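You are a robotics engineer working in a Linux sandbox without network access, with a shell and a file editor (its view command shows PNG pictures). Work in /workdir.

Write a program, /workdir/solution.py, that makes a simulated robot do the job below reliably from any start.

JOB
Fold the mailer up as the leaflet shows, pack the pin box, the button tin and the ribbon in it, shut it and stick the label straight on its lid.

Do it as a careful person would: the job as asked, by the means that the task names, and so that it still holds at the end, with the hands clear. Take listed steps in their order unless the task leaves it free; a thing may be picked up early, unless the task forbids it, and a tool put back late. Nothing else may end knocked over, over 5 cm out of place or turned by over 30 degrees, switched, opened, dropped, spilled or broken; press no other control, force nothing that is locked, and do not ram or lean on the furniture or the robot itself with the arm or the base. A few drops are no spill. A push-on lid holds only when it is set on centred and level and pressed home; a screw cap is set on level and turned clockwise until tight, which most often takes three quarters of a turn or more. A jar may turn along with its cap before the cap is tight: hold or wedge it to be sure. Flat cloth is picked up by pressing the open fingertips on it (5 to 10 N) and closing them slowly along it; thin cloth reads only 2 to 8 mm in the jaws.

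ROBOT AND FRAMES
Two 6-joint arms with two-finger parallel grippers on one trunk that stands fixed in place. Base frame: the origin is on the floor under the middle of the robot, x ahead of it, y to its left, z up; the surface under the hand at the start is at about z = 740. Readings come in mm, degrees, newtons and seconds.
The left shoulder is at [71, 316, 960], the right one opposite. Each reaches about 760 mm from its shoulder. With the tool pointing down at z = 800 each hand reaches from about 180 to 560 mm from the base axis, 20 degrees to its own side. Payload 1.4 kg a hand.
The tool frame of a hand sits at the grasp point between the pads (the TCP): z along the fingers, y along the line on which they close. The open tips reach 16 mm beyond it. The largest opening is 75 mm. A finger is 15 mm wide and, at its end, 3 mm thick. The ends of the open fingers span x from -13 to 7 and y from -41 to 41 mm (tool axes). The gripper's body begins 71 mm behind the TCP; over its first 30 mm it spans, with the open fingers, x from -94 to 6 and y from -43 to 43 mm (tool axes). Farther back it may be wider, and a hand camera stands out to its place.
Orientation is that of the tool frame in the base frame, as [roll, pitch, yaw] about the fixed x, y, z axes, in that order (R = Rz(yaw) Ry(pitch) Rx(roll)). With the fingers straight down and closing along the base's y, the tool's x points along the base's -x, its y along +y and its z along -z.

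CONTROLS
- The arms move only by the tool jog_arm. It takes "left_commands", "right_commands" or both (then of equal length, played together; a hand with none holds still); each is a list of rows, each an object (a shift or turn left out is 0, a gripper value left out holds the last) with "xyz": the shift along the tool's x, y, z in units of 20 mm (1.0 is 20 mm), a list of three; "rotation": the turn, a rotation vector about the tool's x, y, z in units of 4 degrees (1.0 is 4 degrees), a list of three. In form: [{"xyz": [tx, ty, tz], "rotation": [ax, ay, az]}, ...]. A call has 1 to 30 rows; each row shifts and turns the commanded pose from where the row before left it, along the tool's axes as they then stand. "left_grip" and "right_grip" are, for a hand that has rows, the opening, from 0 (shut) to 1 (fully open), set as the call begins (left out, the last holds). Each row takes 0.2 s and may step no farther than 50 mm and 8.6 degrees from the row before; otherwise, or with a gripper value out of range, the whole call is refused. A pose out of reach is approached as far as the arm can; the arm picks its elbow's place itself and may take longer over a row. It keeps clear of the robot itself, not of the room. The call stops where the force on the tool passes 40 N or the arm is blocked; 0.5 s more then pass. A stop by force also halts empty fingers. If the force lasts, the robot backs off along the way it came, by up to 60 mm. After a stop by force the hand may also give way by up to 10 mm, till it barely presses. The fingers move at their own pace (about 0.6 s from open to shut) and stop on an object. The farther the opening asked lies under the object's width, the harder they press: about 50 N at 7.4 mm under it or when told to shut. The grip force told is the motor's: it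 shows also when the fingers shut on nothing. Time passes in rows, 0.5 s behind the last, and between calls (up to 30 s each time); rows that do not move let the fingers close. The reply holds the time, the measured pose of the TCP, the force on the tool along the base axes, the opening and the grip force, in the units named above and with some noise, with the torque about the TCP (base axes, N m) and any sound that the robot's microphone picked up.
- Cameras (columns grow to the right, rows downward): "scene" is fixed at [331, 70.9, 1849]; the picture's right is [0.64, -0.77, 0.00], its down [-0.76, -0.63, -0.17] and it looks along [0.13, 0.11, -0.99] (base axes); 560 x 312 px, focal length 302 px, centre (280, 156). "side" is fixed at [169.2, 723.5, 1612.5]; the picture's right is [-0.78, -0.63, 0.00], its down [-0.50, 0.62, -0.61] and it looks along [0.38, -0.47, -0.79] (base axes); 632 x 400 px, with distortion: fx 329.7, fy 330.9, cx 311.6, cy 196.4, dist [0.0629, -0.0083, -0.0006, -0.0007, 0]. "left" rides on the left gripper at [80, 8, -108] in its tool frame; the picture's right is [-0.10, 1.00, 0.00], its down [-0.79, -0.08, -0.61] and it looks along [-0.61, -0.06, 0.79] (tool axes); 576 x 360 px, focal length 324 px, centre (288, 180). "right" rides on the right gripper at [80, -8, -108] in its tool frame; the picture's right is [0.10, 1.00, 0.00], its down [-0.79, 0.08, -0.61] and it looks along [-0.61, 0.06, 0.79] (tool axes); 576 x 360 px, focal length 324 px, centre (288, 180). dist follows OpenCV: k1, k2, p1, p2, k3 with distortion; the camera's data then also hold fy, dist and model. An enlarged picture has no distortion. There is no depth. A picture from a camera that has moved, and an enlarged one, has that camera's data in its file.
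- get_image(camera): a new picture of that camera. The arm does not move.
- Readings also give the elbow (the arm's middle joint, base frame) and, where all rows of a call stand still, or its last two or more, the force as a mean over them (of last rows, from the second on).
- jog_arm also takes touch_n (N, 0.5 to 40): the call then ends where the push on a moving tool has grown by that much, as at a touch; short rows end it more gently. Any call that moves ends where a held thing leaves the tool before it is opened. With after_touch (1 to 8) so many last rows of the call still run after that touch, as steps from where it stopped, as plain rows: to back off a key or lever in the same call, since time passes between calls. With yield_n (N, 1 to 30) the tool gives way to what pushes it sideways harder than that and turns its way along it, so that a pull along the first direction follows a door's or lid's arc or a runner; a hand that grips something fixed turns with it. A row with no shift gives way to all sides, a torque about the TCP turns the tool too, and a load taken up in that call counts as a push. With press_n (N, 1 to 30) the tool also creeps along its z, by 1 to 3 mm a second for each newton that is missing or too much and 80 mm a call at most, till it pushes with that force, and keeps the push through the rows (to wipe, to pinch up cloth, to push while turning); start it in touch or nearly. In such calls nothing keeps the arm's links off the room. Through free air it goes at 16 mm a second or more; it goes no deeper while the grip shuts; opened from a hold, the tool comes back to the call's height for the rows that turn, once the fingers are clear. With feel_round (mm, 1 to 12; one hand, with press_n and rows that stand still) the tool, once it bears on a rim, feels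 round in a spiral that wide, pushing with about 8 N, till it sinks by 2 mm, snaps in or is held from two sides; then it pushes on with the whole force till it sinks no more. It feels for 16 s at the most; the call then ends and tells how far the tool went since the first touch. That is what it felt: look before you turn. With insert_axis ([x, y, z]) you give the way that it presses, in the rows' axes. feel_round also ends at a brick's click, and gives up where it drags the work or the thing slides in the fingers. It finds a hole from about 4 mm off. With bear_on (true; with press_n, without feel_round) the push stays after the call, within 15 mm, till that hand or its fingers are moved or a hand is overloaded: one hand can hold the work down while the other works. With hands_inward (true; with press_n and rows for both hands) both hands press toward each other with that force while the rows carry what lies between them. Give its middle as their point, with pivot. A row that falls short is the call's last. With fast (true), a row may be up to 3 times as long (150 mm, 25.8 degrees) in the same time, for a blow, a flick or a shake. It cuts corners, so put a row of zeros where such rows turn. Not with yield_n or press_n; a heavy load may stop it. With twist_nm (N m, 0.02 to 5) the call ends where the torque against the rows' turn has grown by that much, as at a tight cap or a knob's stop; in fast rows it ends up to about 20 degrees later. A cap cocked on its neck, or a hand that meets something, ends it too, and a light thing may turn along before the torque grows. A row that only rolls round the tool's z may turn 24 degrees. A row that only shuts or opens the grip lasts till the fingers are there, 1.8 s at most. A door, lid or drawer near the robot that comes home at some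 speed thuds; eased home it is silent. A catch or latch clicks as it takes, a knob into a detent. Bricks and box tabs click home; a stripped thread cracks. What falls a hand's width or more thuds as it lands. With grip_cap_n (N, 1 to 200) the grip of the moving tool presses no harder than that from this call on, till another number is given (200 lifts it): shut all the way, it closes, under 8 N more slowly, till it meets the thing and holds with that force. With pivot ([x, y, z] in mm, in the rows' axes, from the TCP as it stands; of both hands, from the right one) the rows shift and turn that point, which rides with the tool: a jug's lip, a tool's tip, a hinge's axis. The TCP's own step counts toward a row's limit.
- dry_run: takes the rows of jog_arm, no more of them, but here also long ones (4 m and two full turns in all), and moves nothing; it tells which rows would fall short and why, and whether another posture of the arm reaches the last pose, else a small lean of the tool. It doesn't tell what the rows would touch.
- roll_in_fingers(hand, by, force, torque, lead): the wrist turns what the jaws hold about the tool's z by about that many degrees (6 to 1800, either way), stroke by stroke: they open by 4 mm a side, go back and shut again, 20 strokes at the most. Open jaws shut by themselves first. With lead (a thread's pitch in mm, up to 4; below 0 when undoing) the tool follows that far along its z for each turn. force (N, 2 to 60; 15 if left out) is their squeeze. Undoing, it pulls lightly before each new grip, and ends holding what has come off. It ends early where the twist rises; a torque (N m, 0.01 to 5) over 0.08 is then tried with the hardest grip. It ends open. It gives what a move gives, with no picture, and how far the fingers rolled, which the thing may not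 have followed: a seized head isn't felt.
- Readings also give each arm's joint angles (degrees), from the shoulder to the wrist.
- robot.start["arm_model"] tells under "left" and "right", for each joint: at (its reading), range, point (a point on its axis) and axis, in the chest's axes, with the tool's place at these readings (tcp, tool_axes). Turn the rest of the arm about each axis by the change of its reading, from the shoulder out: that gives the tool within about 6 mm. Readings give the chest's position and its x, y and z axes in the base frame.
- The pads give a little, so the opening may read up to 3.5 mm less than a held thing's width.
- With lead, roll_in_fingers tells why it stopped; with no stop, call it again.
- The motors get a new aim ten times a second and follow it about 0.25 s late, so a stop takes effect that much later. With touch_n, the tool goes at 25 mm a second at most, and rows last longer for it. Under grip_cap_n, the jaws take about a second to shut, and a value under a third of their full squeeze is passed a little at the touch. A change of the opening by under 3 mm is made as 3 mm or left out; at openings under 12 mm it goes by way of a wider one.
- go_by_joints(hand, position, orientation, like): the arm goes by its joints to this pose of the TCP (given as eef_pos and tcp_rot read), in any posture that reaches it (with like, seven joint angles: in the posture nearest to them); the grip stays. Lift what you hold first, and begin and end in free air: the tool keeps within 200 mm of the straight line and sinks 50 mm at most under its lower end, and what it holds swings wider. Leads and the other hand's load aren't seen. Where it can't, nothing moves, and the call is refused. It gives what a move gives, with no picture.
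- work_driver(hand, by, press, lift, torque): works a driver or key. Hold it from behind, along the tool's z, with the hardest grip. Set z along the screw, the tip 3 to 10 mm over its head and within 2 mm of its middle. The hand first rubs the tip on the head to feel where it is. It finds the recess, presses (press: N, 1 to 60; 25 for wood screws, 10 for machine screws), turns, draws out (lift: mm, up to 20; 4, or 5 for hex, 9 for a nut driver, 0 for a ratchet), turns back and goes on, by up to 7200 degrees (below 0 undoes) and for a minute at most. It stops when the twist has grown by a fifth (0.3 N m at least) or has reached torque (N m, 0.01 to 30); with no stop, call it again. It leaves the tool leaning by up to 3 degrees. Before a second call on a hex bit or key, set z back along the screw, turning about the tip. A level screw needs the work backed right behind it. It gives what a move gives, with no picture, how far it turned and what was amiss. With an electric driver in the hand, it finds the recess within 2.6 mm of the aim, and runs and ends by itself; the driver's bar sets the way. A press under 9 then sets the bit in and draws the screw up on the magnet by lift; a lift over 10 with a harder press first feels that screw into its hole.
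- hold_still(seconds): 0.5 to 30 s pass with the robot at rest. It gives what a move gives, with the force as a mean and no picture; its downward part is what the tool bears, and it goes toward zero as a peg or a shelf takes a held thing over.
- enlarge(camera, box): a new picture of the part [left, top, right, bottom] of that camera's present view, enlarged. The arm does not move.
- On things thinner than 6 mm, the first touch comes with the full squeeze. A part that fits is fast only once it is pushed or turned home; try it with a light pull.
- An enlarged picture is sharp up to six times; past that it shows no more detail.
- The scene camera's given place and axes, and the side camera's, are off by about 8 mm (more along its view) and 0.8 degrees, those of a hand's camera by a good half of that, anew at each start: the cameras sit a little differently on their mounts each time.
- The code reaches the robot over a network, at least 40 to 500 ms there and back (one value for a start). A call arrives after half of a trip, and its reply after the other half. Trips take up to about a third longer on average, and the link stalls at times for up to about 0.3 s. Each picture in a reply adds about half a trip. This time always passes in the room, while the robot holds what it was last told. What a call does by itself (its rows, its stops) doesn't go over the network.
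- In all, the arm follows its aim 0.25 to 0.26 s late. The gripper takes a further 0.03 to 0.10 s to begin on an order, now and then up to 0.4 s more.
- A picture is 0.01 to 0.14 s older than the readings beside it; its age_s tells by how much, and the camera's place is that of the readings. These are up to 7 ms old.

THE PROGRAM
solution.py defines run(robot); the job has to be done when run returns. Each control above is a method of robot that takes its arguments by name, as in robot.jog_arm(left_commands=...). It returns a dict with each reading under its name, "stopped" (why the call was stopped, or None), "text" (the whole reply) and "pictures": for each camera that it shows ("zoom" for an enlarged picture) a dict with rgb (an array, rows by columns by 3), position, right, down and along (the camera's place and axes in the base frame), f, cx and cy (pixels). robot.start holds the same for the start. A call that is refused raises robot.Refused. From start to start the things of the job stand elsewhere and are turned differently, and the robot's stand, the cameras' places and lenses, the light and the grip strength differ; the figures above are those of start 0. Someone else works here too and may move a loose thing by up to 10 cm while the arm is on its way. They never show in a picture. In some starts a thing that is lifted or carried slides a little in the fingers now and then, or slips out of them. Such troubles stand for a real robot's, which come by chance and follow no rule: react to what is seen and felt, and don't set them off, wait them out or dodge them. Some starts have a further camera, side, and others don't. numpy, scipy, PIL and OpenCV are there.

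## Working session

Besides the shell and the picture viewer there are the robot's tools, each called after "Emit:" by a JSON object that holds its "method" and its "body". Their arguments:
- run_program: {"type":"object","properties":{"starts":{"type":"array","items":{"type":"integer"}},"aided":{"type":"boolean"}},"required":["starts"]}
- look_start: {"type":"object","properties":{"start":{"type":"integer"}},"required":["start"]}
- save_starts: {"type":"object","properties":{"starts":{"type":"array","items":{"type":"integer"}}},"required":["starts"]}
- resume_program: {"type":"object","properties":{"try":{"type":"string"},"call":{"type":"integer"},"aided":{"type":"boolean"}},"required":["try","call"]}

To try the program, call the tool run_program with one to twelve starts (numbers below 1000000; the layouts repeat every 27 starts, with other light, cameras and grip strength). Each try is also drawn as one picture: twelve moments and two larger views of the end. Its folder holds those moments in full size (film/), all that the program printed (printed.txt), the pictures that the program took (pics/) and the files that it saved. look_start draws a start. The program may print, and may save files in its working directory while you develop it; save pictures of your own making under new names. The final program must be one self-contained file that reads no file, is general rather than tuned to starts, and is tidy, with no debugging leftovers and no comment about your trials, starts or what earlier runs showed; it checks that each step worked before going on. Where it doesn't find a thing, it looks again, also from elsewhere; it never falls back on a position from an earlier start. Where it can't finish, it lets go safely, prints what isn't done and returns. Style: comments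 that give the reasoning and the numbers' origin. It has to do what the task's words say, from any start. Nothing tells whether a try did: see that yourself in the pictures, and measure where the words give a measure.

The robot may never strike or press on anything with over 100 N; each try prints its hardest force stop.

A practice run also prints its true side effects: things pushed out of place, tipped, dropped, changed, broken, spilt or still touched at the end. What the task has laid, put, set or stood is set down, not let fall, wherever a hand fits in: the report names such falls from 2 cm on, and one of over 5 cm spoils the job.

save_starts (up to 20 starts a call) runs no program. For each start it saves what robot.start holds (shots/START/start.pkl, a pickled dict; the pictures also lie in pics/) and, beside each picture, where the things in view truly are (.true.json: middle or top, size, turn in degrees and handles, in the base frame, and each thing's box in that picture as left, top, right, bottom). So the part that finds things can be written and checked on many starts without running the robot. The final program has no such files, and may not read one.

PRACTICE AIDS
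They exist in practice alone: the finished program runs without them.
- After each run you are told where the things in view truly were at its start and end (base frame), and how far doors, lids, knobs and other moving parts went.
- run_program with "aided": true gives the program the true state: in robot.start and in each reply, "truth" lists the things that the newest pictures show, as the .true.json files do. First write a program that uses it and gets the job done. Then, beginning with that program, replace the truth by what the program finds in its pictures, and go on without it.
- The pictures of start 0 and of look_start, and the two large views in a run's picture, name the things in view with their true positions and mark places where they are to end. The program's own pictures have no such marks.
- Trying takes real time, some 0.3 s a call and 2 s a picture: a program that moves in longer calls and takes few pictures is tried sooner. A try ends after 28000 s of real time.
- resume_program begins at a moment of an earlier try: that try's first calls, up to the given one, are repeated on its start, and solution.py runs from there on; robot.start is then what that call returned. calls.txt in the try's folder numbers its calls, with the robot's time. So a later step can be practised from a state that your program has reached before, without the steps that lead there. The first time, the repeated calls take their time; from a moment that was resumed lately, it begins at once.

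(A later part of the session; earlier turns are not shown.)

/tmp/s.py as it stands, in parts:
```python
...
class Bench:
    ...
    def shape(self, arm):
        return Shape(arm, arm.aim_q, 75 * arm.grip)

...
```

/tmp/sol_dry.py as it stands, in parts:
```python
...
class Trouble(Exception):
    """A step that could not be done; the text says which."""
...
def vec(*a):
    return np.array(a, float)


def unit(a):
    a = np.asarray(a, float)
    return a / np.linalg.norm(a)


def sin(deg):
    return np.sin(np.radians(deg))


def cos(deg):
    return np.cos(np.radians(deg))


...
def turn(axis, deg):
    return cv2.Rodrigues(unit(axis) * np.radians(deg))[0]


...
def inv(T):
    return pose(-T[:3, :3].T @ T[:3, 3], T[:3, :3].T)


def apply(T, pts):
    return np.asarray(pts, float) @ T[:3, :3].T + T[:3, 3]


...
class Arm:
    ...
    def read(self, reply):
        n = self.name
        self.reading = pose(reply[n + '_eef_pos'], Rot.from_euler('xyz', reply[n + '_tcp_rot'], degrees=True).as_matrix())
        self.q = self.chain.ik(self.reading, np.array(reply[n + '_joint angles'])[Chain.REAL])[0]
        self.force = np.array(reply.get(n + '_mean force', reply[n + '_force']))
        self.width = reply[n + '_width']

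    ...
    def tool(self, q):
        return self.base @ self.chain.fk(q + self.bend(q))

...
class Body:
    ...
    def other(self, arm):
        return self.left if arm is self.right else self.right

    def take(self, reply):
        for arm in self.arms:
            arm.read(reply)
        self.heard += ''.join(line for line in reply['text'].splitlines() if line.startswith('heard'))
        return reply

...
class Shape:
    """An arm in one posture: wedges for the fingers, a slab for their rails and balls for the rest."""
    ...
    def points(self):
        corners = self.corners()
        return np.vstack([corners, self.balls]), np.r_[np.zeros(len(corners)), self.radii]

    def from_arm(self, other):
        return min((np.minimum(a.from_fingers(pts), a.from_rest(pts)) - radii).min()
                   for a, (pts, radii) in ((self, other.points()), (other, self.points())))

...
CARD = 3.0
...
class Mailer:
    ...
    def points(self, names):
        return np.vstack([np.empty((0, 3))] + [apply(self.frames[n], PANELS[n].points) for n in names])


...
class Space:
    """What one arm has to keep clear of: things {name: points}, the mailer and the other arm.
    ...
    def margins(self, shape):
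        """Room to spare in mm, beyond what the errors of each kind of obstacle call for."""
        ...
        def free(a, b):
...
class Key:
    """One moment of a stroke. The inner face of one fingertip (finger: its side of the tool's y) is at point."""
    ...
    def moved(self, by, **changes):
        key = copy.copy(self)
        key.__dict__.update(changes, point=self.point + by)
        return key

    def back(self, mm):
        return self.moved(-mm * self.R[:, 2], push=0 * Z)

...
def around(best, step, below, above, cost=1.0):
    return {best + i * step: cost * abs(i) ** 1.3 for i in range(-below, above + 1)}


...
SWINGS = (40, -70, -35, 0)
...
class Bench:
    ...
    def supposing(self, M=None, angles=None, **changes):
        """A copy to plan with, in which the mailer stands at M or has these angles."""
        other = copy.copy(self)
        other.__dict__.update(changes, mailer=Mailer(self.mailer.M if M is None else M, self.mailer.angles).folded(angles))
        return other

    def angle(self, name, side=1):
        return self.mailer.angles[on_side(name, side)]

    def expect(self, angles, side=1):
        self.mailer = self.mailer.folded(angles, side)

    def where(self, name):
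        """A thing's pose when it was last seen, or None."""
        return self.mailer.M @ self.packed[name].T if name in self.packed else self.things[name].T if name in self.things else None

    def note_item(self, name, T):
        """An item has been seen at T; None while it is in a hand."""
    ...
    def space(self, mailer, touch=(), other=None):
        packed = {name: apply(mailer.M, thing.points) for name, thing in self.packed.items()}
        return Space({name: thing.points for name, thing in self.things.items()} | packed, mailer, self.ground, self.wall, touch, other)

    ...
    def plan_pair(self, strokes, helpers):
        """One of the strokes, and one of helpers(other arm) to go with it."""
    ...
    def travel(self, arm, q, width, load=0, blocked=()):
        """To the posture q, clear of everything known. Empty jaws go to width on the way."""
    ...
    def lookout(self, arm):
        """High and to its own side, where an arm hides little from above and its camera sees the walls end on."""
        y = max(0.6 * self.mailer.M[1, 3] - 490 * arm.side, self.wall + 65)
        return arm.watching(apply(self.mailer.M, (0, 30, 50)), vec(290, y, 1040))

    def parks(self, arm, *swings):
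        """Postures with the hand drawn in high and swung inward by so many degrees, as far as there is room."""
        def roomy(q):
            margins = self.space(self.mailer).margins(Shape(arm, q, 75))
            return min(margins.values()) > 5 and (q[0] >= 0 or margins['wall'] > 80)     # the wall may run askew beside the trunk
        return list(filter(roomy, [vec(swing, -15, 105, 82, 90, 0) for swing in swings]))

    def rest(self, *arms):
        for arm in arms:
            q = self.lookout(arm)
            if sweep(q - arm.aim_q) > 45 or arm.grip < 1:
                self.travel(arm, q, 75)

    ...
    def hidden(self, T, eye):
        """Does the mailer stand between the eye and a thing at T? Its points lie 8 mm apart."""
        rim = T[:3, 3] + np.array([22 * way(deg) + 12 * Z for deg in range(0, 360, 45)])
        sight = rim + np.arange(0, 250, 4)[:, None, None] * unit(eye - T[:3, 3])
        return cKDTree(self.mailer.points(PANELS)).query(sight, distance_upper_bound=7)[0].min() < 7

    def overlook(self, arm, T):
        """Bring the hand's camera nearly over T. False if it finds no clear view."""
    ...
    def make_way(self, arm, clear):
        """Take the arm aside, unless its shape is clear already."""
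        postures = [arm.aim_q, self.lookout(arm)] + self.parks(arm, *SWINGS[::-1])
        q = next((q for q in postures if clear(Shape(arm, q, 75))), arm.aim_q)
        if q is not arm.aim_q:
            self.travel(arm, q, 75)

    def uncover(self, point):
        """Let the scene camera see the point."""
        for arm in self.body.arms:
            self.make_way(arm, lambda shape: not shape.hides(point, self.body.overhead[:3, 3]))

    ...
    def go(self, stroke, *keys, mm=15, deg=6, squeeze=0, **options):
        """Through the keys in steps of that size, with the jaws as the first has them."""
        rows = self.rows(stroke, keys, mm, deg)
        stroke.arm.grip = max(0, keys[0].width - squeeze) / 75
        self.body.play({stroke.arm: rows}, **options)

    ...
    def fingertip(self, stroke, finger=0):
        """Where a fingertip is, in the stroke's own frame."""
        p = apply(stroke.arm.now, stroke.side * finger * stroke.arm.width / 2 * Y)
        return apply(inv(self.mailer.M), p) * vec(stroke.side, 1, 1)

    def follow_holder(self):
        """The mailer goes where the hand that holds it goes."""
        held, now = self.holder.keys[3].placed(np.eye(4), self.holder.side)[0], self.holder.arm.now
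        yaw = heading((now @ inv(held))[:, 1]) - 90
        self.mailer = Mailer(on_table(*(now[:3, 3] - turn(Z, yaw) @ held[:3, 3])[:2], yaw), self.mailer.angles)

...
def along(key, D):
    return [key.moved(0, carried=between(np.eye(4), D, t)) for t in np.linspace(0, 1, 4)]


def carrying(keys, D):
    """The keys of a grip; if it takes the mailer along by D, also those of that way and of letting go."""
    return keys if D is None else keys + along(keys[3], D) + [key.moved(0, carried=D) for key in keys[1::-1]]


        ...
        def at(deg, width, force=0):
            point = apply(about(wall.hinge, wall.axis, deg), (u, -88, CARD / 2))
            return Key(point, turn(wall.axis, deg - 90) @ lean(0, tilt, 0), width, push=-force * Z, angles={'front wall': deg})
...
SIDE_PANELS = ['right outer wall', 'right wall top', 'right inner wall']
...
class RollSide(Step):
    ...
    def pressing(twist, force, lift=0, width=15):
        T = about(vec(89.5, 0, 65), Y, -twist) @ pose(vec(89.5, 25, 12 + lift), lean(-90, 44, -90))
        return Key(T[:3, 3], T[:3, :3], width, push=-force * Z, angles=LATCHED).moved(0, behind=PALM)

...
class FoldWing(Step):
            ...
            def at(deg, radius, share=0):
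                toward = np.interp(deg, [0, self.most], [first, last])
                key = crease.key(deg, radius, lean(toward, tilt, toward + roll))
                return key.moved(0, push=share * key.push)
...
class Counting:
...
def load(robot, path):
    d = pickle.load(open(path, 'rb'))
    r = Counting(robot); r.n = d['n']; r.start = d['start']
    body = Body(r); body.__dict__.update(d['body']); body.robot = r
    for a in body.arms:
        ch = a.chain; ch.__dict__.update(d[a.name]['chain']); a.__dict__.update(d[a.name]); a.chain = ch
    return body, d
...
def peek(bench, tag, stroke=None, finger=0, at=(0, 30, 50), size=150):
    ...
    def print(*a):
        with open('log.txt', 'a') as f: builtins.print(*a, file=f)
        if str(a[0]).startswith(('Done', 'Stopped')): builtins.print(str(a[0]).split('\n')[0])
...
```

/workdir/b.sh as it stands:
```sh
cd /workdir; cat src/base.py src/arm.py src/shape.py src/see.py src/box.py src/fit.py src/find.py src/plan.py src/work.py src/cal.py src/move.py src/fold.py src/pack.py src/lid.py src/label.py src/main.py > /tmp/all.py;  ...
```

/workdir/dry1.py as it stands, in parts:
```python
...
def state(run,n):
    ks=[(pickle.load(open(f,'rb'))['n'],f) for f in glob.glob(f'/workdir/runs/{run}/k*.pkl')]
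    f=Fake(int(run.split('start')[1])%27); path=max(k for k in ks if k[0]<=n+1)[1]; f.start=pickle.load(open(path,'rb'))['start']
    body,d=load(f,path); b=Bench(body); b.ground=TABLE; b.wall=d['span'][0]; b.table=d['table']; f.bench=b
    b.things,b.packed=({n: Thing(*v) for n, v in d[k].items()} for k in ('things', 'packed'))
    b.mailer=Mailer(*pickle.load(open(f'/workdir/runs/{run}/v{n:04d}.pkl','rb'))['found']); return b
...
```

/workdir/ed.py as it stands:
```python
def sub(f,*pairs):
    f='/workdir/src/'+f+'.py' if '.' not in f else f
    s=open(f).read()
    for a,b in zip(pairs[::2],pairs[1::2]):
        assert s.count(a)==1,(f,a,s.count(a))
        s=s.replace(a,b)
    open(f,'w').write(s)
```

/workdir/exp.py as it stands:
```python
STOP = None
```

```bash
cd /workdir && cat > /tmp/e1.py <<'EOF'
from ed import sub
sub('fold','''pitch=around(42, 6, 4, 0), v=around(15, 8, 3, 0))
        return bench.supposing(angles={'front wall': 90}).plan_pair(strokes, functools.partial(by_front_wall, bench))
''','''pitch=around(44, 6, 4, 0), v=around(23, 8, 4, 0))
        return bench.supposing(angles={'front wall': 90}).plan_pair(strokes, functools.partial(by_front_wall, bench, force=12))

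    def get_in(self, stroke):
        """With the fingertips short of v = 16 the hand would bear on the front wall. But on their way they drag the mailer along."""
        for ahead in (0, 2, 4, 6, 8):
            self.bench.go(stroke, *[self.pressing(0, 0, lift).moved(ahead * Y) for lift in (14, 6, 6)])
            self.bench.follow_holder()
            peek(self.bench, f'in {ahead}', stroke) #dev
            if self.bench.fingertip(stroke)[1] > 21:
                return
        raise Trouble('the hand could not get astride the side wall')
''','''            bench.go(stroke, *[pressing(0, 0, 8)] * 3)
''','''            self.get_in(stroke)
''','''            for twist in (6, 12, 16, 16, 8, 18):''','''            bench.follow_holder(); peek(bench, 'pressed', stroke) #dev
            for twist in (6, 12, 16, 16, 8, 18):''')
EOF
PYTHONPATH=. python3 /tmp/e1.py && grep SAVED runs/094_start309/log.txt | tail -2; printf "STOP = 13\nRESUME='094_start309/k11.pkl'\n" > exp.py; sh b.sh
```

```text
SAVED k10 call 596
SAVED k11 call 628
```

Emit:
{"method": "resume_program", "body": {"try": "094_start309", "call": 628, "aided": true}}

```text
start 309: the program ran to its end; ended at 1310 s after 104 calls; force stops 0; side effects: none; picture: runs/095_start309/film.png
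truly, at the start (base frame, mm): mailer middle [306.0, -122.0, 741.0], turned -88.0 degrees; pin box middle [607.0, 114.0, 756.0], turned -78.0 degrees; mailer inside top [310.0, -122.0, 743.0], turned -88.0 degrees; button tin middle [529.0, 106.0, 756.0], turned -96.0 degrees; ribbon middle [684.0, 121.0, 756.0], turned -64.0 degrees; label middle [393.0, -500.0, 815.0], turned -84.0 degrees; mailer right outer wall middle [312.0, -246.0, 741.0], turned to -0.0 degrees (shut 90.0, open 0.0); mailer right back ear middle [389.0, -229.0, 741.0], turned to 0.0 degrees (shut 90.0, open 0.0); mailer right wall top middle [313.0, -279.0, 741.0], turned to -0.0 degrees (shut 90.0, open 0.0); mailer back wall middle [386.0, -118.0, 741.0], turned to -0.0 degrees (shut 90.0, open 0.0); mailer right front ear middle [233.0, -236.0, 741.0], turned to -0.0 degrees (shut 90.0, open 0.0); mailer right inner wall middle [314.0, -312.0, 741.0], turned to -0.0 degrees (shut 90.0, open 0.0); mailer right lid wing middle [468.0, -219.0, 741.0], turned to 0.0 degrees (shut 90.0, open 0.0); mailer front wall middle [227.0, -125.0, 741.0], turned to 0.0 degrees (shut 90.0, open 0.0); mailer lid middle [464.0, -115.0, 741.0], turned to -0.0 degrees (shut 90.0, open 0.0); mailer left back ear middle [379.0, -7.0, 741.0], turned to 0.0 degrees (shut 90.0, open 0.0)
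truly, at the end (base frame, mm): mailer middle [432.0, -32.0, 741.0], turned -83.0 degrees; pin box middle [607.0, 114.0, 756.0], turned -78.0 degrees; mailer inside top [436.0, -32.0, 743.0], turned -83.0 degrees; button tin middle [529.0, 106.0, 756.0], turned -96.0 degrees; ribbon middle [684.0, 121.0, 756.0], turned -64.0 degrees; label middle [393.0, -500.0, 815.0], turned -84.0 degrees; label feeder middle [436.0, -496.0, 777.0], turned -84.0 degrees; mailer right lid wing middle [494.0, -130.0, 850.0], turned to 0.0 degrees (shut 90.0, open 0.0); mailer left lid wing middle [469.0, 77.0, 850.0], turned to -0.2 degrees (shut 90.0, open 0.0); mailer right wall top middle [443.0, -122.0, 802.0], turned to 93.3 degrees (shut 90.0, open 0.0); mailer right front ear middle [415.0, -125.0, 771.0], turned to 89.4 degrees (shut 90.0, open 0.0); mailer left wall top middle [421.0, 57.0, 803.0], turned to 79.0 degrees (shut 90.0, open 0.0); mailer right outer wall middle [443.0, -125.0, 772.0], turned to 89.5 degrees (shut 90.0, open 0.0); mailer right inner wall middle [442.0, -118.0, 772.0], turned to 86.0 degrees (shut 90.0, open 0.0); mailer left outer wall middle [421.0, 61.0, 772.0], turned to 89.6 degrees (shut 90.0, open 0.0); mailer right back ear middle [471.0, -118.0, 771.0], turned to 89.4 degrees (shut 90.0, open 0.0)
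truly, parts that move: mailer right outer wall turns from 90 (shut) to 0 (open) degrees: -0 at the start, -0 to 90.4 on the way, 89.5 at the end; mailer right back ear turns from 90 (shut) to 0 (open) degrees: 0 at the start, -46.3 to 141.1 on the way, 89.4 at the end; mailer right wall top turns from 90 (shut) to 0 (open) degrees: -0 at the start, -1 to 95.2 on the way, 93.3 at the end; mailer back wall turns from 90 (shut) to 0 (open) degrees: -0 at the start, -0 to 150.2 on the way, 89.4 at the end; mailer right front ear turns from 90 (shut) to 0 (open) degrees: -0 at the start, -0 to 145.2 on the way, 89.4 at the end; mailer right inner wall turns from 90 (shut) to 0 (open) degrees: -0 at the start, -0 to 134.3 on the way, 86 at the end; mailer right lid wing turns from 90 (shut) to 0 (open) degrees: 0 at the start, 0 to 0 on the way, 0 at the end; mailer front wall turns from 90 (shut) to 0 (open) degrees: 0 at the start, 0 to 132.8 on the way, 89.2 at the end
Done: the mailer is folded, packed, shut and labelled.
```

```bash
cd /workdir; grep -v "head pan" runs/095_start309/log.txt | grep -v " scene 0\." | sed 's/  */ /g; s/[lr][fb]e=[0-9]* //g; s/; the commanded.*//' | cut -c1-170; cat /tmp/dry_all.txt
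```

```text
SAVED k11 call 629
== roll the right inner wall over #0 call 629 real 1131 cpu 1
 * 8.0 right 1 {pitch: 44, v: 23} card:-1 touched:3
 * 8.0 left -1 {u: 55, tilt: 42} card:4
 <633> 0.71 at [387. -51.] -88 err 0.5 0.3 -0.2 
 (646) stopped in row 3 (right hand): the held thing left the tool
 [650] in 0 tip [87.2 23.7 22. ] w 15.2 f [-0.6 3.4 -5.4]: F=90 RO=90 LO=45 RT=47 RI=124 | M -1.2 0.8 0.4 
 [652] pressed tip [83.5 25.2 13.3] w 14.8 f [ 1.3 0.1 -14.4]: F=90 RO=90 LO=45 RT=72 RI=103 | M -1.2 0.6 0.3 
 (657) stopped in row 5 (right hand): the held thing left the tool
 (661) heard: click
 [662] 15 tip [88.4 27. 12.6] w 17.5 f [ 4.4 -4.3 -5.6]: F=90 RO=90 LO=45 RT=81 RI=99 | M -1.6 1.9 0.7 heard: click
 (663) stopped in row 4 (right hand): the held thing left the tool
 <676> 0.60 at [391. -49.] -87 err 0.3 0.8 0.0 | F=90 B=88 RO=90 LO=44 RT=80 RI=100 LI=23
SAVED k12 call 677
== roll the left inner wall over #0 call 677 real 1257 cpu 4
 * 10.9 left -1 {pitch: 38, v: 15} reach:9 card:-0 touched:4
 * 10.9 right 1 {u: 55, tilt: 42} card:0 arm:6
 <681> 0.48 at [390. -49.] -87 err 0.4 0.7 0.2 
 (697) stopped in row 3 (left hand): the held thing left the tool
 [701] in 0 tip [101.7 18.5 21.6] w 14.4 f [-2.5 2.8 -5.8]: RO=90 LO=90 RT=95 LT=49 RI=85 LI=124 | M -14.8 3.6 -0.7 
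 [703] in 2 tip [102.3 21. 19. ] w 14.2 f [-3. 2.7 -4. ]: RO=90 LO=90 RT=95 LT=50 RI=85 LI=124 | M -14.3 3.9 -1.0 
 [705] in 4 tip [102. 22.5 16.1] w 14.1 f [-2.6 2.2 -3.1]: RO=90 LO=90 RT=95 LT=52 RI=85 LI=123 | M -14.3 3.8 -0.9 
 [707] pressed tip [97.5 25.7 15. ] w 13.7 f [ -2.5 2.1 -19.3]: RO=90 LO=90 RT=94 LT=70 RI=86 LI=106 | M -14.1 4.6 -1.0 
 (712) stopped in row 8 (left hand): the held thing left the tool
 (716) heard: click
 [717] 15 tip [102.7 25.4 12.7] w 19.8 f [ 2. -3.5 -6.9]: RO=90 LO=90 RT=93 LT=85 RI=86 LI=95 | M -12.1 5.2 -0.5 heard: click
 (718) stopped in row 4 (left hand): the held thing left the tool
 <731> 0.67 at [421. -34.] -83 err 0.7 0.9 -0.0 | F=89 B=89 RO=90 LO=90 RT=80(93) LT=80 RI=100(86) LI=100
SAVED k13 call 732
Done: the mailer is folded, packed, shut and labelled.
1: 176s calls 577 sim 1256s moves 11 tries 25 troubles 0 staged 1 
0: 179s calls 493 sim 1092s moves 6 tries 25 troubles 0 staged 1 
2: 95s calls 492 sim 1150s moves 6 tries 24 troubles 0 staged 0 
3: 162s calls 589 sim 1275s moves 15 tries 24 troubles 0 staged 0 
4: 111s calls 535 sim 1179s moves 10 tries 24 troubles 0 staged 0 
5: 109s calls 487 sim 1067s moves 4 tries 26 troubles 0 staged 0 
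6: 166s calls 510 sim 1130s moves 9 tries 24 troubles 0 staged 0 
7: 144s calls 512 sim 1101s moves 7 tries 25 troubles 0 staged 0 
8: 170s calls 549 sim 1230s moves 11 tries 26 troubles 0 staged 0 
9: 131s calls 538 sim 1175s moves 10 tries 25 troubles 0 staged 0 
11: 89s calls 464 sim 994s moves 4 tries 24 troubles 0 staged 0 
10: 118s calls 520 sim 1198s moves 8 tries 26 troubles 0 staged 1 
12: 84s calls 490 sim 1124s moves 5 tries 25 troubles 0 staged 0 
14: 77s calls 459 sim 1037s moves 3 tries 24 troubles 0 staged 0 
13: 141s calls 531 sim 1242s moves 10 tries 25 troubles 0 staged 0 
15: 107s calls 463 sim 1026s moves 3 tries 25 troubles 0 staged 0 
16: 174s calls 548 sim 1205s moves 9 tries 30 troubles 3 staged 0 
17: 103s calls 468 sim 1085s moves 3 tries 25 troubles 0 staged 0 
19: 117s calls 541 sim 1167s moves 11 tries 25 troubles 0 staged 0 
18: 191s calls 561 sim 1245s moves 12 tries 25 troubles 0 staged 0 
21: 88s calls 474 sim 1050s moves 5 tries 24 troubles 0 staged 0 
20: 171s calls 603 sim 1321s moves 13 tries 26 troubles 0 staged 0 
23: 95s calls 470 sim 1063s moves 2 tries 25 troubles 0 staged 0 
22: 141s calls 515 sim 1129s moves 7 tries 26 troubles 0 staged 2 
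```

```bash
cd /workdir && ./lf 094_start423 "pack the pin" "pack the ribbon" | grep -v "head pan" | sed 's/[lr][fb]e=[0-9]* //g'| cut -c1-160 | head -70
```

```text
== pack the pin box #0 call 997
 (999) button tin scene 0.56 at [423 307 748] by [0 0 0 ] err [0 0] 0.0
 (1000) pin box scene 0.83 at [469 369 748] by [0 0 0] err [0 -0] -0.6
 (1001) ribbon scene 0.84 at [516 430 748] by [0 0 0] err [0 -1] 0.0
 * 2 left 1 {place: [51, -1], tilt: 0, roll: 0} card:4
 * 0 left 1 {turned: 180, tilt: 34} 
 (1009) pin box left 0.85 at [472 369 748] by [2 1 1 ] err [2 -0] 0.4
 [1035] down [49 0 12] tip [47 -2 12] w 35 f [1 1 -4]: F=89 B=89 RO=90 RT=85 RI=94 LI=97 | M 0 0 0.1
 <1041> 0.58 at [409 -49] -108 | F=89 B=89 RO=91 LO=91 RT=80(85) LT=80 RI=100(94) LI=100(97)
 (1043) button tin scene 0.57 at [423 306 748] by [0 -0 0 ] err [0 -0] 0.0
 (1044) ribbon scene 0.84 at [516 430 748] by [0 0 0] err [0 -1] 0.0
 (1047) pin box right 0.65 at [387 -92 743] by [-6 2 1 ] err [0 0] 0.7
== pack the button tin #0 call 1048
 * 2 left 1 {place: [-2, 19], tilt: 0, roll: 0} things:4 card:5
 * 0 left 1 {turned: 90, tilt: 43} 
 (1052) button tin left 0.67 at [422 303 748] by [-0 -3 0 ] err [0 -4 ] 0.0
 [1079] down [-2 21 9] tip [-0 17 9] w 44 f [0 2 -4]: F=89 B=89 RO=90 LO=90 RI=94 LI=97 | M 0 3 0.1
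 <1085> 0.54 at [412 -52] -109 | F=89 B=89 RO=91 LO=91 RT=80(85) LT=80 RI=100(94) LI=100(97)
 (1086) ribbon scene 0.84 at [516 430 748] by [0 0 0] err [0 -1] 0.0
 (1089) button tin right 0.65 at [420 -50 743] by [0 8 0 ] err [-0 1] 0.0
 (1092) pin box right 0.63 at [389 -98 743] by [1 -1 -0] err [0 -1] -0.1
== pack the ribbon #0 call 1093
```

```bash
cd /workdir && cat > /tmp/e1.py <<'EOF'
from ed import sub
sub('dev',"""print(f'  [{r.n}] {tag}: {s}', body.heard[-40:])""","""print(f'  [{r.n}] {tag}: {s}', '@', M[:2, 3].round(), body.heard[-40:])""")
sub('fold','''            for key in rolling[2:]:
                bench.go(stroke, key, mm=8)
''','''            peek(bench, 'held', holder) #dev
            for key in rolling[2:]:
                bench.go(stroke, key, mm=8)
                peek(bench, 'roll', stroke) #dev
''')
EOF
PYTHONPATH=. python3 /tmp/e1.py; sh b.sh
```

```text
(no output)
```

Emit:
{"method": "resume_program", "body": {"try": "094_start309", "call": 628, "aided": true}}

```text
start 309: the program ran to its end; ended at 1322 s after 127 calls; force stops 0; side effects: none; picture: runs/096_start309/film.png
truly, at the start (base frame, mm): mailer middle [306.0, -122.0, 741.0], turned -88.0 degrees; pin box middle [607.0, 114.0, 756.0], turned -78.0 degrees; mailer inside top [310.0, -122.0, 743.0], turned -88.0 degrees; button tin middle [529.0, 106.0, 756.0], turned -96.0 degrees; ribbon middle [684.0, 121.0, 756.0], turned -64.0 degrees; label middle [393.0, -500.0, 815.0], turned -84.0 degrees; mailer right outer wall middle [312.0, -246.0, 741.0], turned to -0.0 degrees (shut 90.0, open 0.0); mailer right back ear middle [389.0, -229.0, 741.0], turned to 0.0 degrees (shut 90.0, open 0.0); mailer right wall top middle [313.0, -279.0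, 741.0], turned to -0.0 degrees (shut 90.0, open 0.0); mailer back wall middle [386.0, -118.0, 741.0], turned to -0.0 degrees (shut 90.0, open 0.0); mailer right front ear middle [233.0, -236.0, 741.0], turned to -0.0 degrees (shut 90.0, open 0.0); mailer right inner wall middle [314.0, -312.0, 741.0], turned to -0.0 degrees (shut 90.0, open 0.0); mailer right lid wing middle [468.0, -219.0, 741.0], turned to 0.0 degrees (shut 90.0, open 0.0); mailer front wall middle [227.0, -125.0, 741.0], turned to 0.0 degrees (shut 90.0, open 0.0); mailer lid middle [464.0, -115.0, 741.0], turned to -0.0 degrees (shut 90.0, open 0.0); mailer left back ear middle [379.0, -7.0, 741.0], turned to 0.0 degrees (shut 90.0, open 0.0)
truly, at the end (base frame, mm): mailer middle [431.0, -15.0, 741.0], turned -87.0 degrees; pin box middle [607.0, 114.0, 756.0], turned -78.0 degrees; mailer inside top [434.0, -15.0, 743.0], turned -87.0 degrees; button tin middle [529.0, 106.0, 756.0], turned -96.0 degrees; ribbon middle [684.0, 121.0, 756.0], turned -64.0 degrees; label middle [393.0, -500.0, 815.0], turned -84.0 degrees; label feeder middle [436.0, -496.0, 777.0], turned -84.0 degrees; mailer left lid wing middle [476.0, 92.0, 850.0], turned to -0.2 degrees (shut 90.0, open 0.0); mailer right lid wing middle [488.0, -116.0, 850.0], turned to 0.0 degrees (shut 90.0, open 0.0); mailer right wall top middle [435.0, -105.0, 802.0], turned to 93.6 degrees (shut 90.0, open 0.0); mailer left wall top middle [426.0, 75.0, 803.0], turned to 78.8 degrees (shut 90.0, open 0.0); mailer right front ear middle [408.0, -106.0, 771.0], turned to 89.4 degrees (shut 90.0, open 0.0); mailer right outer wall middle [436.0, -108.0, 772.0], turned to 89.6 degrees (shut 90.0, open 0.0); mailer left front ear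 middle [398.0, 74.0, 771.0], turned to 89.4 degrees (shut 90.0, open 0.0); mailer left outer wall middle [425.0, 78.0, 772.0], turned to 89.6 degrees (shut 90.0, open 0.0); mailer right inner wall middle [435.0, -101.0, 772.0], turned to 85.8 degrees (shut 90.0, open 0.0)
truly, parts that move: mailer right outer wall turns from 90 (shut) to 0 (open) degrees: -0 at the start, -0 to 90.5 on the way, 89.6 at the end; mailer right back ear turns from 90 (shut) to 0 (open) degrees: 0 at the start, 0 to 90.8 on the way, 89.4 at the end; mailer right wall top turns from 90 (shut) to 0 (open) degrees: -0 at the start, -0 to 95 on the way, 93.6 at the end; mailer back wall turns from 90 (shut) to 0 (open) degrees: -0 at the start, -0 to 89.3 on the way, 89.3 at the end; mailer right front ear turns from 90 (shut) to 0 (open) degrees: -0 at the start, -0 to 91.8 on the way, 89.4 at the end; mailer right inner wall turns from 90 (shut) to 0 (open) degrees: -0 at the start, -0 to 134.1 on the way, 85.8 at the end; mailer right lid wing turns from 90 (shut) to 0 (open) degrees: 0 at the start, 0 to 0 on the way, 0 at the end; mailer front wall turns from 90 (shut) to 0 (open) degrees: 0 at the start, 0 to 90.7 on the way, 89.4 at the end
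Done: the mailer is folded, packed, shut and labelled.
```

```bash
cd /workdir && cat > rl <<'EOF'
#!/bin/sh
grep -v "head pan" runs/$1*/log.txt | grep -v " scene 0\.\|held thing\|SAVED" | sed 's/  */ /g; s/[lr][fb]e=[0-9]* //g; s/; the commanded.*//; s/[LR]O=90 //g' | cut -c1-170
EOF
chmod +x rl; ./rl 096
```

```text
== roll the right inner wall over #0 call 629 real 1 cpu 0
 * 8.0 right 1 {pitch: 44, v: 23} card:-1 touched:3
 * 8.0 left -1 {u: 55, tilt: 42} card:4
 <633> 0.71 at [387. -51.] -88 err 0.5 0.3 -0.2 
 [644] held tip [ 55.1 -48.8 39.8] w 2.5 f [ -1.1 0.4 -13.9]: F=90 B=84 RO=44 LO=45 RI=23 LI=23 | M -0.0 1.2 0.5 @ [384. -48.] 
 [646] roll tip [93.4 21.4 75. ] w 57.0 f [-1.3 0.9 1. ]: F=90 RO=89 LO=45 RT=4 RI=28 | M -0.0 1.3 0.5 @ [384. -48.] 
 [648] roll tip [82.1 26.3 67.2] w 49.0 f [-2.6 3. -5.1]: F=90 LO=45 RT=16 RI=64 | M -0.0 1.4 0.5 @ [384. -48.] 
 [650] roll tip [77.3 20.7 51.7] w 42.2 f [-0.8 3.3 -5.6]: F=90 RO=89 LO=45 RT=16 RI=106 | M -0.0 1.3 0.5 @ [384. -48.] 
 [652] roll tip [80.2 18.3 34.6] w 31.2 f [ 0.2 1.9 -4. ]: F=90 LO=45 RT=13 RI=134 | M -0.0 1.3 0.5 @ [384. -48.] 
 [654] roll tip [86.6 20. 28.9] w 18.1 f [-1.9 6.3 -9.8]: F=90 LO=45 RT=36 RI=128 | M 0.1 1.4 0.4 @ [384. -48.] 
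 [659] in 0 tip [88.2 21.7 20.7] w 13.1 f [-0.7 3.6 -5.5]: F=90 LO=45 RT=51 RI=123 | M -0.6 1.6 0.7 @ [385. -48.] 
 [661] pressed tip [85.1 21.7 12.9] w 13.5 f [ 0.1 2.9 -18.6]: F=90 LO=45 RT=70 RI=106 | M -0.6 1.4 0.8 @ [385. -48.] 
 (663) heard: click
 [664] 15 tip [89.9 22.7 12.1] w 16.0 f [ 2.1 1.4 -14.4]: F=91 LO=45 RT=80 RI=100 | M -1.2 1.7 1.0 @ [385. -48.] heard: click
 <678> 0.60 at [387. -47.] -86 err 0.3 1.0 -0.0 | F=91 B=88 LO=44 RT=80 RI=100 LI=23
== roll the left inner wall over #0 call 679 real 131 cpu 3
 * 10.8 left -1 {pitch: 38, v: 15} reach:5 card:-0 touched:4
 * 10.8 right 1 {u: 55, tilt: 42} card:0 arm:5
 <683> 0.48 at [387. -47.] -86 err 0.5 1.2 -0.1 
 [694] held tip [ 55.3 -49.4 57.3] w 2.1 f [ 2.3 -1.2 -13.1]: F=90 LO=44 RT=94 RI=86 LI=23 | M -12.5 4.0 -0.0 tilt 7 @ [407. -28.] 
 [696] roll tip [96.6 18.3 73.1] w 56.4 f [-2.8 0.9 -0.7]: RT=94 LT=9 RI=86 LI=38 | M -12.0 0.8 -0.5 tilt 7 @ [407. -28.] 
 [698] roll tip [84.1 21.5 63.8] w 49.8 f [-1.5 0.1 -3.1]: RT=94 LT=24 RI=86 LI=70 | M -11.0 4.2 -0.8 tilt 4 @ [407. -28.] 
 [700] roll tip [83.6 18.5 49.9] w 41.8 f [-0.4 -1.2 -1.5]: RT=94 LT=22 RI=86 LI=103 | M -10.7 5.5 -1.0 tilt 3 @ [407. -28.] 
 [702] roll tip [89.7 15.9 32.5] w 29.1 f [-0.6 -1. -1.8]: F=86 RT=94 LT=20 RI=86 LI=132 | M -10.8 6.5 -1.0 tilt 3 @ [407. -28.] 
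 [704] roll tip [94.4 16.9 24.3] w 20.5 f [-1.5 0.3 -4.2]: F=86 RT=94 LT=33 RI=86 LI=130 | M -10.8 6.7 -1.1 tilt 2 @ [407. -28.] 
 [709] in 0 tip [99.4 16.6 21. ] w 14.2 f [-2.2 3.3 -4.9]: F=86 RT=94 LT=50 RI=86 LI=124 | M -12.2 5.7 -0.7 tilt 2 @ [408. -30.] 
 [711] in 2 tip [101.4 18.7 18.2] w 14.1 f [-2.7 3. -4.1]: F=86 RT=94 LT=51 RI=86 LI=123 | M -12.6 5.5 -0.7 tilt 2 @ [409. -30.] 
 [713] in 4 tip [101.2 21.4 16.3] w 13.9 f [-2.3 2.3 -2.9]: F=86 RT=94 LT=52 RI=86 LI=123 | M -11.7 5.8 -0.9 tilt 2 @ [410. -30.] 
 [715] pressed tip [95.5 23.3 14.6] w 13.7 f [ -2. 2.5 -19.3]: F=86 RT=94 LT=70 RI=86 LI=106 | M -11.8 6.5 -1.0 tilt 1 @ [409. -31.] 
 (724) heard: click
 [725] 15 tip [100.6 24.3 12. ] w 19.4 f [ 2.2 -2.5 -6.1]: F=86 RT=94 LT=83 RI=86 LI=98 | M -10.3 7.5 -1.1 @ [409. -31.] heard: click
 (732) right hand out of reach, approached as far as the arm can: row 1 (row 1: the arm can't take that pose from this posture; short by 0.0 mm and 3.0 degrees)
 TROUBLE an arm was stopped on its way @do>__exit__>gripped>go>play self.body.play({stroke.arm: rows}, **options)
 <745> 0.68 at [419. -17.] -87 err 0.6 0.9 -0.1 | F=89 B=89 RT=80(94) LT=80 RI=100(86) LI=100
 (748) button tin left 0.38 at [519. 102. 748.] by [ 0.4 -2.5 0. ] err [ 1.1 -2.6] -0.0
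 (748) button tin left 0.89 at [518. 102. 748.] by [ 0.2 -2. 0. ] err [ 0.9 -2.1] -0.0
 (751) pin box left 0.12 at [597. 111. 748.] by [0.5 1.3 1. ] err [ 1.3 -1. ] 0.1
 (751) pin box left 0.95 at [597. 111. 748.] by [0.5 1.8 1. ] err [ 1.8 -0.9] 0.1
Done: the mailer is folded, packed, shut and labelled.
```

```bash
cd /workdir && sed -n 1136,1150p runs/094_start423/calls.txt | tr '\n' ';'; cat > /tmp/a.py <<'EOF'
import sys; sys.argv=sys.argv[:1]; exec(open('/workdir/dry1.py').read())
b=state('094_start423',1135)
L,R=b.body.arms
b.rest(L,R)
b.note_item('ribbon',None)
old=Space.route
def route(self,arm,goal,widths,blocked):
    rows=old(self,arm,goal,widths,blocked)
    print(arm.name,len(rows),goal.round(),[round(Shape(arm,q,75).from_arm(self.other)) for q in rows])
    if len(rows)>27:
        A,B=Shape(arm,rows[27],75),self.other; print(rows[27].round())
        (p,r),(p2,r2)=A.points(),B.points(); d=np.linalg.norm(p[:,None]-p2,axis=2)-r[:,None]-r2; i,j=np.unravel_index(d.argmin(),d.shape); print(i,j,len(p),d.min(),p[i],p2[j])
    return rows
Space.route=route
b.uncover(vec(432,-59,743))
T=b.where('button tin')
b.overlook(R,T); print(pickle.load(open('/workdir/runs/094_start423/i1143.pkl','rb'))['pic']['q'].round())
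b.overlook(L,T)
EOF
python3 /tmp/a.py; ls runs/094_start423/film | tail -4
```

```text
1136 2083.1 s jog_arm;1137 2087.8 s jog_arm;1138 2088.9 s hold_still;1139 2089.0 s enlarge;1140 2094.9 s jog_arm;1141 2098.4 s jog_arm;1142 2099.5 s hold_still;1143 2099.7 s enlarge;1144 2099.9 s get_image;1145 2108.7 s jog_arm;1146 2109.6 s go_by_joints;1147 2111.0 s jog_arm;1148 2112.8 s jog_arm;right 22 [ 55.  38.  68.  79. 114. -68.] [432, 420, 408, 395, 377, 360, 346, 332, 311, 289, 274, 259, 234, 205, 183, 164, 146, 150, 153, 144, 137, 128]
[ 55.  38.  69.  79. 114. -68.]
left 49 [ 62.  48.  55.  79. 115. -86.] [124, 119, 114, 109, 107, 89, 82, 67, 41, 27, 17, 9, 4, 0, -6, -1, 1, -16, -31, -38, -38, -36, -29, -31, -28, -31, -29, -34, -36, -35, -38, -35, -29, -21, -23, -26, -25, -18, -15, -15, -22, -14, -20, -25, -31, -35, -41, -48, -53]
[ 66.  34.  64.  76. 106. -72.]
52 57 65 -33.77164309535325 [ 222.5  -83.2 1208.1] [ 209.4  -79.8 1163.9]
08_1168s.png
09_1444s.png
10_1974s.png
11_2113s.png
```

```bash
cd /workdir && cat > /tmp/e1.py <<'EOF'
from ed import sub
sub('work','''            camera = arm.tool(q) @ arm.mount
            if unit(apply(inv(camera), target))[2] > cos(22) and not self.hidden(T, camera[:3, 3]) and min(space.margins(Shape(arm, q, 75)).values()) > 15:
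                self.make_way(self.body.other(arm), lambda shape: shape.from_arm(Shape(arm, q, 75)) > 90)
''','''            camera, there = arm.tool(q) @ arm.mount, Shape(arm, q, 75)
            if (unit(apply(inv(camera), target))[2] > cos(22) and not self.hidden(T, camera[:3, 3]) and min(space.margins(there).values()) > 15
                    and self.make_way(self.body.other(arm), lambda shape: shape.from_arm(there) > 60)):
''','''        """Take the arm aside, unless its shape is clear already."""
        postures = [arm.aim_q, self.lookout(arm)] + self.parks(arm, *SWINGS[::-1])
        q = next((q for q in postures if clear(Shape(arm, q, 75))), arm.aim_q)
        if q is not arm.aim_q:
            self.travel(arm, q, 75)
''','''        """Take the arm aside, unless its shape is clear already. False if it is clear nowhere."""
        for q in [arm.aim_q, self.lookout(arm)] + self.parks(arm, *SWINGS[::-1]):
            if clear(Shape(arm, q, 75)):
                if q is not arm.aim_q:
                    self.travel(arm, q, 75)
                return True
        return False
''','''        self.expect(upright.angles)
        self.follow_holder()
''','''        peek(self, f'held {upright.point}', stroke) #dev
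        if abs(self.fingertip(stroke)[2] - upright.point[2]) > 11:
            raise Trouble(f'the {stroke.arm.name} jaws have no proper hold')
        self.expect(upright.angles)
        self.follow_holder()
''')
sub('arm','''            self.take(self.robot.go_by_joints(hand=arm.name, position=arm.sent[:3, 3].tolist(), like=np.insert(arm.q, 2, 0).tolist(),
                                              orientation=Rot.from_matrix(arm.sent[:3, :3]).as_euler('xyz', degrees=True).tolist()))
''','''            with contextlib.suppress(self.robot.Refused):       # as it is when the arms are very near each other
                self.take(self.robot.go_by_joints(hand=arm.name, position=arm.sent[:3, 3].tolist(), like=np.insert(arm.q, 2, 0).tolist(),
                                                  orientation=Rot.from_matrix(arm.sent[:3, :3]).as_euler('xyz', degrees=True).tolist()))
''')
sub('move','''        return carrying([at(rest, 36).back(55), at(rest, 36), at(rest, CARD), at(90, CARD, force)], D)
''','''        # Steeply: fingers that came along their own length would rub on a side wall and push the mailer away.
        above = at(rest, 36).moved(turn(wall.axis, rest - 90) @ vec(12, 0, 45))
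        return carrying([above, at(rest, 36), at(rest, CARD), at(90, CARD, force)], D)
''')
sub('fold','''            peek(bench, 'held', holder) #dev
''','','''                peek(bench, 'roll', stroke) #dev
''','')
EOF
PYTHONPATH=. python3 /tmp/e1.py; sh b.sh
```

```text
(no output)
```

Emit:
{"method": "resume_program", "body": {"try": "094_start309", "call": 628, "aided": true}}

```text
start 309: the program ran to its end; ended at 1307 s after 108 calls; force stops 1, the hardest at 40 N; side effects: none; picture: runs/097_start309/film.png
truly, at the start (base frame, mm): mailer middle [306.0, -122.0, 741.0], turned -88.0 degrees; pin box middle [607.0, 114.0, 756.0], turned -78.0 degrees; mailer inside top [310.0, -122.0, 743.0], turned -88.0 degrees; button tin middle [529.0, 106.0, 756.0], turned -96.0 degrees; ribbon middle [684.0, 121.0, 756.0], turned -64.0 degrees; label middle [393.0, -500.0, 815.0], turned -84.0 degrees; mailer right outer wall middle [312.0, -246.0, 741.0], turned to -0.0 degrees (shut 90.0, open 0.0); mailer right back ear middle [389.0, -229.0, 741.0], turned to 0.0 degrees (shut 90.0, open 0.0); mailer right wall top middle [313.0, -279.0, 741.0], turned to -0.0 degrees (shut 90.0, open 0.0); mailer back wall middle [386.0, -118.0, 741.0], turned to -0.0 degrees (shut 90.0, open 0.0); mailer right front ear middle [233.0, -236.0, 741.0], turned to -0.0 degrees (shut 90.0, open 0.0); mailer right inner wall middle [314.0, -312.0, 741.0], turned to -0.0 degrees (shut 90.0, open 0.0); mailer right lid wing middle [468.0, -219.0, 741.0], turned to 0.0 degrees (shut 90.0, open 0.0); mailer front wall middle [227.0, -125.0, 741.0], turned to 0.0 degrees (shut 90.0, open 0.0); mailer lid middle [464.0, -115.0, 741.0], turned to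 -0.0 degrees (shut 90.0, open 0.0); mailer left back ear middle [379.0, -7.0, 741.0], turned to 0.0 degrees (shut 90.0, open 0.0)
truly, at the end (base frame, mm): mailer middle [403.0, -50.0, 741.0], turned -87.0 degrees; pin box middle [607.0, 114.0, 756.0], turned -78.0 degrees; mailer inside top [407.0, -50.0, 743.0], turned -87.0 degrees; button tin middle [529.0, 106.0, 756.0], turned -96.0 degrees; ribbon middle [684.0, 121.0, 756.0], turned -64.0 degrees; label middle [393.0, -500.0, 815.0], turned -84.0 degrees; label feeder middle [436.0, -496.0, 777.0], turned -84.0 degrees; mailer right lid wing middle [458.0, -151.0, 850.0], turned to 0.0 degrees (shut 90.0, open 0.0); mailer right wall top middle [407.0, -140.0, 803.0], turned to 76.1 degrees (shut 90.0, open 0.0); mailer right front ear middle [379.0, -141.0, 771.0], turned to 89.4 degrees (shut 90.0, open 0.0); mailer right outer wall middle [408.0, -143.0, 772.0], turned to 89.7 degrees (shut 90.0, open 0.0); mailer right inner wall middle [407.0, -136.0, 774.0], turned to 103.0 degrees (shut 90.0, open 0.0); mailer left lid wing middle [447.0, 57.0, 850.0], turned to -0.2 degrees (shut 90.0, open 0.0); mailer right back ear middle [435.0, -138.0, 771.0], turned to 89.4 degrees (shut 90.0, open 0.0); mailer tuck flap middle [453.0, -47.0, 924.0], turned to -0.1 degrees (shut 90.0, open 0.0); mailer left wall top middle [398.0, 40.0, 803.0], turned to 81.0 degrees (shut 90.0, open 0.0)
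truly, parts that move: mailer right outer wall turns from 90 (shut) to 0 (open) degrees: -0 at the start, -0 to 90.4 on the way, 89.7 at the end; mailer right back ear turns from 90 (shut) to 0 (open) degrees: 0 at the start, 0 to 90.5 on the way, 89.4 at the end; mailer right wall top turns from 90 (shut) to 0 (open) degrees: -0 at the start, -0 to 79.8 on the way, 76.1 at the end; mailer back wall turns from 90 (shut) to 0 (open) degrees: -0 at the start, -0 to 89.3 on the way, 89.3 at the end; mailer right front ear turns from 90 (shut) to 0 (open) degrees: -0 at the start, -0 to 90.9 on the way, 89.4 at the end; mailer right inner wall turns from 90 (shut) to 0 (open) degrees: -0 at the start, -0 to 134.1 on the way, 103 at the end; mailer right lid wing turns from 90 (shut) to 0 (open) degrees: 0 at the start, 0 to 0 on the way, 0 at the end; mailer front wall turns from 90 (shut) to 0 (open) degrees: 0 at the start, 0 to 90.3 on the way, 89.4 at the end
Done: the mailer is folded, packed, shut and labelled.
```

```bash
cd /workdir && ./rl 097; tail -3 /tmp/dry_all.txt
```

```text
== roll the right inner wall over #0 call 629 real 1 cpu 0
 * 8.0 right 1 {pitch: 44, v: 23} card:-1 touched:3
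 * 8.0 left -1 {u: 55, tilt: 42} card:4
 <633> 0.73 at [387. -51.] -88 err 0.4 0.3 -0.2 
 [642] held [ 55. -49. 40.5] tip [ 56.2 -50.8 40.4] w 2.5 f [ 0.6 -0.3 -11.2]: F=89 B=84 LO=45 LI=23 | M -1.0 -0.5 0.0 @ [387. -51.] 
 [654] in 0 tip [87.8 20.8 19.6] w 14.2 f [-0.2 2.9 -4.2]: F=89 LO=45 RT=49 RI=124 | M -0.7 1.1 0.4 @ [386. -50.] 
 [656] in 2 tip [88.3 22.4 17.9] w 14.2 f [-0.4 3.1 -4.7]: F=90 LO=45 RT=50 RI=123 | M -0.7 1.3 0.5 @ [386. -50.] 
 [658] pressed tip [84.8 24.3 13. ] w 14.1 f [ 0.6 1.2 -15.8]: F=90 LO=45 RT=71 RI=104 | M -0.6 1.0 0.4 @ [386. -50.] 
 (660) stopped in row 6 (left hand): the force on the tool passed its limit at 40 N (the readings are from after the stop)
 (664) heard: click
 [665] 15 tip [89.2 24.8 12.4] w 17.3 f [ 3.5 -1.5 -9. ]: F=90 LO=45 RT=80 RI=100 | M -0.7 1.4 0.6 @ [386. -50.] heard: click
 <679> 0.60 at [389. -49.] -87 err 0.3 0.8 0.1 | F=91 B=88 LO=44 RT=80(76) RI=100(103) LI=23
== roll the left inner wall over #0 call 680 real 140 cpu 3
 * 10.8 left -1 {pitch: 38, v: 15} reach:6 card:-0 touched:4
 * 10.8 right 1 {u: 55, tilt: 42} card:0 arm:5
 <684> 0.45 at [388. -49.] -86 err 0.5 0.9 0.1 
 [693] held [ 55. -49. 40.5] tip [ 54.5 -49.5 40.7] w 2.5 f [ 1. -0.4 -10.2]: F=90 B=89 RT=76 RI=103 | M 0.6 -0.0 0.3 tilt 1 @ [389. -49.] heard: click
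 [705] in 0 tip [86.9 17.8 17.9] w 14.2 f [ 0.1 2.2 -2.5]: F=90 RT=76 LT=48 RI=103 LI=125 | M 1.0 0.9 -0.6 @ [389. -50.] 
 [707] in 2 tip [87.3 18. 17.4] w 13.9 f [-0. 3.1 -2.5]: F=90 RT=76 LT=50 RI=103 LI=124 | M 1.2 0.9 -0.6 @ [389. -50.] 
 [709] in 4 tip [87.6 19.2 17. ] w 13.7 f [-0. 3.5 -2.1]: F=90 RT=76 LT=51 RI=103 LI=123 | M 1.2 0.9 -0.6 @ [389. -50.] 
 [711] in 6 tip [87.8 20.3 16. ] w 13.7 f [ 0.4 3.2 -1.1]: F=90 RT=76 LT=51 RI=103 LI=123 | M 1.2 0.9 -0.6 @ [389. -50.] 
 [713] in 8 tip [87.8 22.3 14.8] w 13.5 f [ 0.8 2.5 -0.2]: F=90 RT=76 LT=52 RI=103 LI=123 | M 1.3 0.7 -0.6 @ [389. -50.] 
 [715] pressed tip [82.8 23. 14.5] w 16.0 f [ 0.8 1.4 -15.6]: F=89 RT=76 LT=70 RI=103 LI=106 | M 1.4 0.9 -0.6 @ [389. -50.] 
 (720) heard: click
 [724] 15 tip [87. 26. 14.6] w 13.9 f [ 1.4 0. -14.4]: F=89 RT=76 LT=81 RI=103 LI=99 | M 1.4 1.8 -0.7 @ [389. -50.] heard: click
 <735> 0.63 at [391. -51.] -87 err 0.4 1.0 -0.2 | F=89 B=89 RT=80(76) LT=80 RI=100(103) LI=100
Done: the mailer is folded, packed, shut and labelled.
25: 112s calls 530 sim 1192s moves 10 tries 25 troubles 0 staged 0 
26: 189s calls 621 sim 1410s moves 17 tries 25 troubles 0 staged 1 
24: 347s calls 555 sim 1271s moves 11 tries 38 troubles 13 staged 0 
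```

```bash
cd /workdir && cat > /tmp/e1.py <<'EOF'
from ed import sub
sub('fold','for ahead in (0, 2, 4, 6, 8):','for ahead in (0, 4, 8, 12, 16, 20):','fingertip(stroke)[1] > 21','fingertip(stroke)[1] > 20',
'''            low = np.interp(bench.angle(SIDE_PANELS[2], self.arm.side), [12, 18], [5, 7])
            keys = [Key((u, v, z), R, 0) for u, z in ((240, 55), (230, low), (198, low), (190, 18), (168, 4), (159, 16), (140, 8))]
''','''            low = 2 + 6 * sin(tilt)         # a fingertip that is pushed along the table jams
            keys = [Key((u, v, z), R, 0) for u, z in ((240, 55), (230, low), (198, low), (190, 18), (168, low), (159, 16), (140, 8))]
''')
sub('move','''            if least < free[0] + 1 + 0.5 * n or n > (40 if least < np.inf else 150):''','''            if least < free[0] + np.interp(n, [0, 12, 150], [1, 7, 18]) or n > 150:''')
EOF
PYTHONPATH=. python3 /tmp/e1.py; for r in 344 348 408; do ./lf 094_start$r "raise the right side #0" "raise the right side #1" | grep -v " scene 0\|head pan" | sed 's/[lr][fb]e=[0-9]* //g' | cut -c1-130 | head -9; done; ./lf 094_start406 "lift the left inner wall #0" "fold up the front" | grep -v " scene 0\|head pan" | cut -c1-150 | head; grep -h "] \[98" runs/094_*/log.txt | wc -l; grep -c "raise the.*#1" runs/09[34]_*/log.txt | grep -v ":0"
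```

```text
== raise the right side #0 call 887
 here inf free 4 best 29 after 53
 TROUBLE the hands have no room for it @make_room>strokes_of return strokes_of(NO_PLAN)
== raise the right side #0 call 892
 here inf free 4 best 31 after 60
 TROUBLE the hands have no room for it @make_room>strokes_of return strokes_of(NO_PLAN)
== roll the left inner wall over #0 call 896
 * 6 left -1 {pitch: 42, v: 15} card:-1 touched:3
 * 6 right 1 {u: 45, tilt: 42} 
== raise the right side #0 call 808
 (813) ribbon left 0.86 at [419 347 748] by [2 0 0 ] err [2 0] 0.0
 here inf free 7 best 11 after 35
 * move [413 150] -101 x1 right 1 {u: 55, tilt: 34} 
 <832> 0.35 at [420 148] -100 | F=70 B=79 LO=45 RI=20 LI=21
 here inf free 7 best 30 after 41
 * move [447 91] -127 x1 right 1 {u: 55, tilt: 34} 
 <852> 0.30 at [444 91] -126 | F=70 B=79 LO=46 RI=20 LI=21
 * 29 right 1 {toward: -30, tilt: 37, v: 0} trunk:1 card:-0 touched:-3
== raise the right side #0 call 634
 here inf free inf best 8 after 0
 * move [415 31] -104 x1 left -1 {u: 55, tilt: 34} 
 <657> 0.57 at [415 28] -105 | F=77 B=82 LO=49 RT=-3 RI=18 LI=25
 * 9 right 1 {toward: -15, tilt: 49, v: -12} wall:1 things:4 card:2 touched:1
 * 9 left -1 {u: 55, tilt: 34} card:10
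 (678) stopped in row 16 (right hand): the force on the tool passed its limit at 40 N (the readings are from after the stop)
 TROUBLE an arm was stopped on its way @do>go>play self.body.play({stroke.arm: rows}, **options)
 <691> 0.54 at [423 39] -105 | F=78 B=82 LO=49 RI=26(22) LI=25
== lift the left inner wall #0 call 343
 * 3 left -1 {deg: 50, tilt: 8} card:4
 (355) stopped in row 4 (left hand): the force on the tool passed its limit at 42 N (the readings are from after the stop)
 [360] tipped tip [157 -24 5] w 52 f [-0 -0 -18]: B=73 lbe=-9 lw=6 | M -0 -0 -0 
 <366> 0.54 at [370 70] -86 | B=74 lfe=3 rbe=-17 lbe=-10 RI=21(23) LI=3(-0) lw=6
== lift the left inner wall #1 call 366
 * 4 left -1 {deg: 50, tilt: 8} card:3
 [375] tipped tip [156 -29 5] w 58 f [-0 0 -19]: B=76 lbe=-9 LI=52 lw=6 | M -0 -0 -0 
 <381> 0.53 at [370 70] -86 | B=74 rbe=-16 lbe=-10 RI=21(23) LI=22 lw=7
== fold up the front wall #0 call 382
5
runs/093_start309/log.txt:1
runs/093_start348/log.txt:1
runs/094_start344/log.txt:1
runs/094_start348/log.txt:2
runs/094_start408/log.txt:1
```

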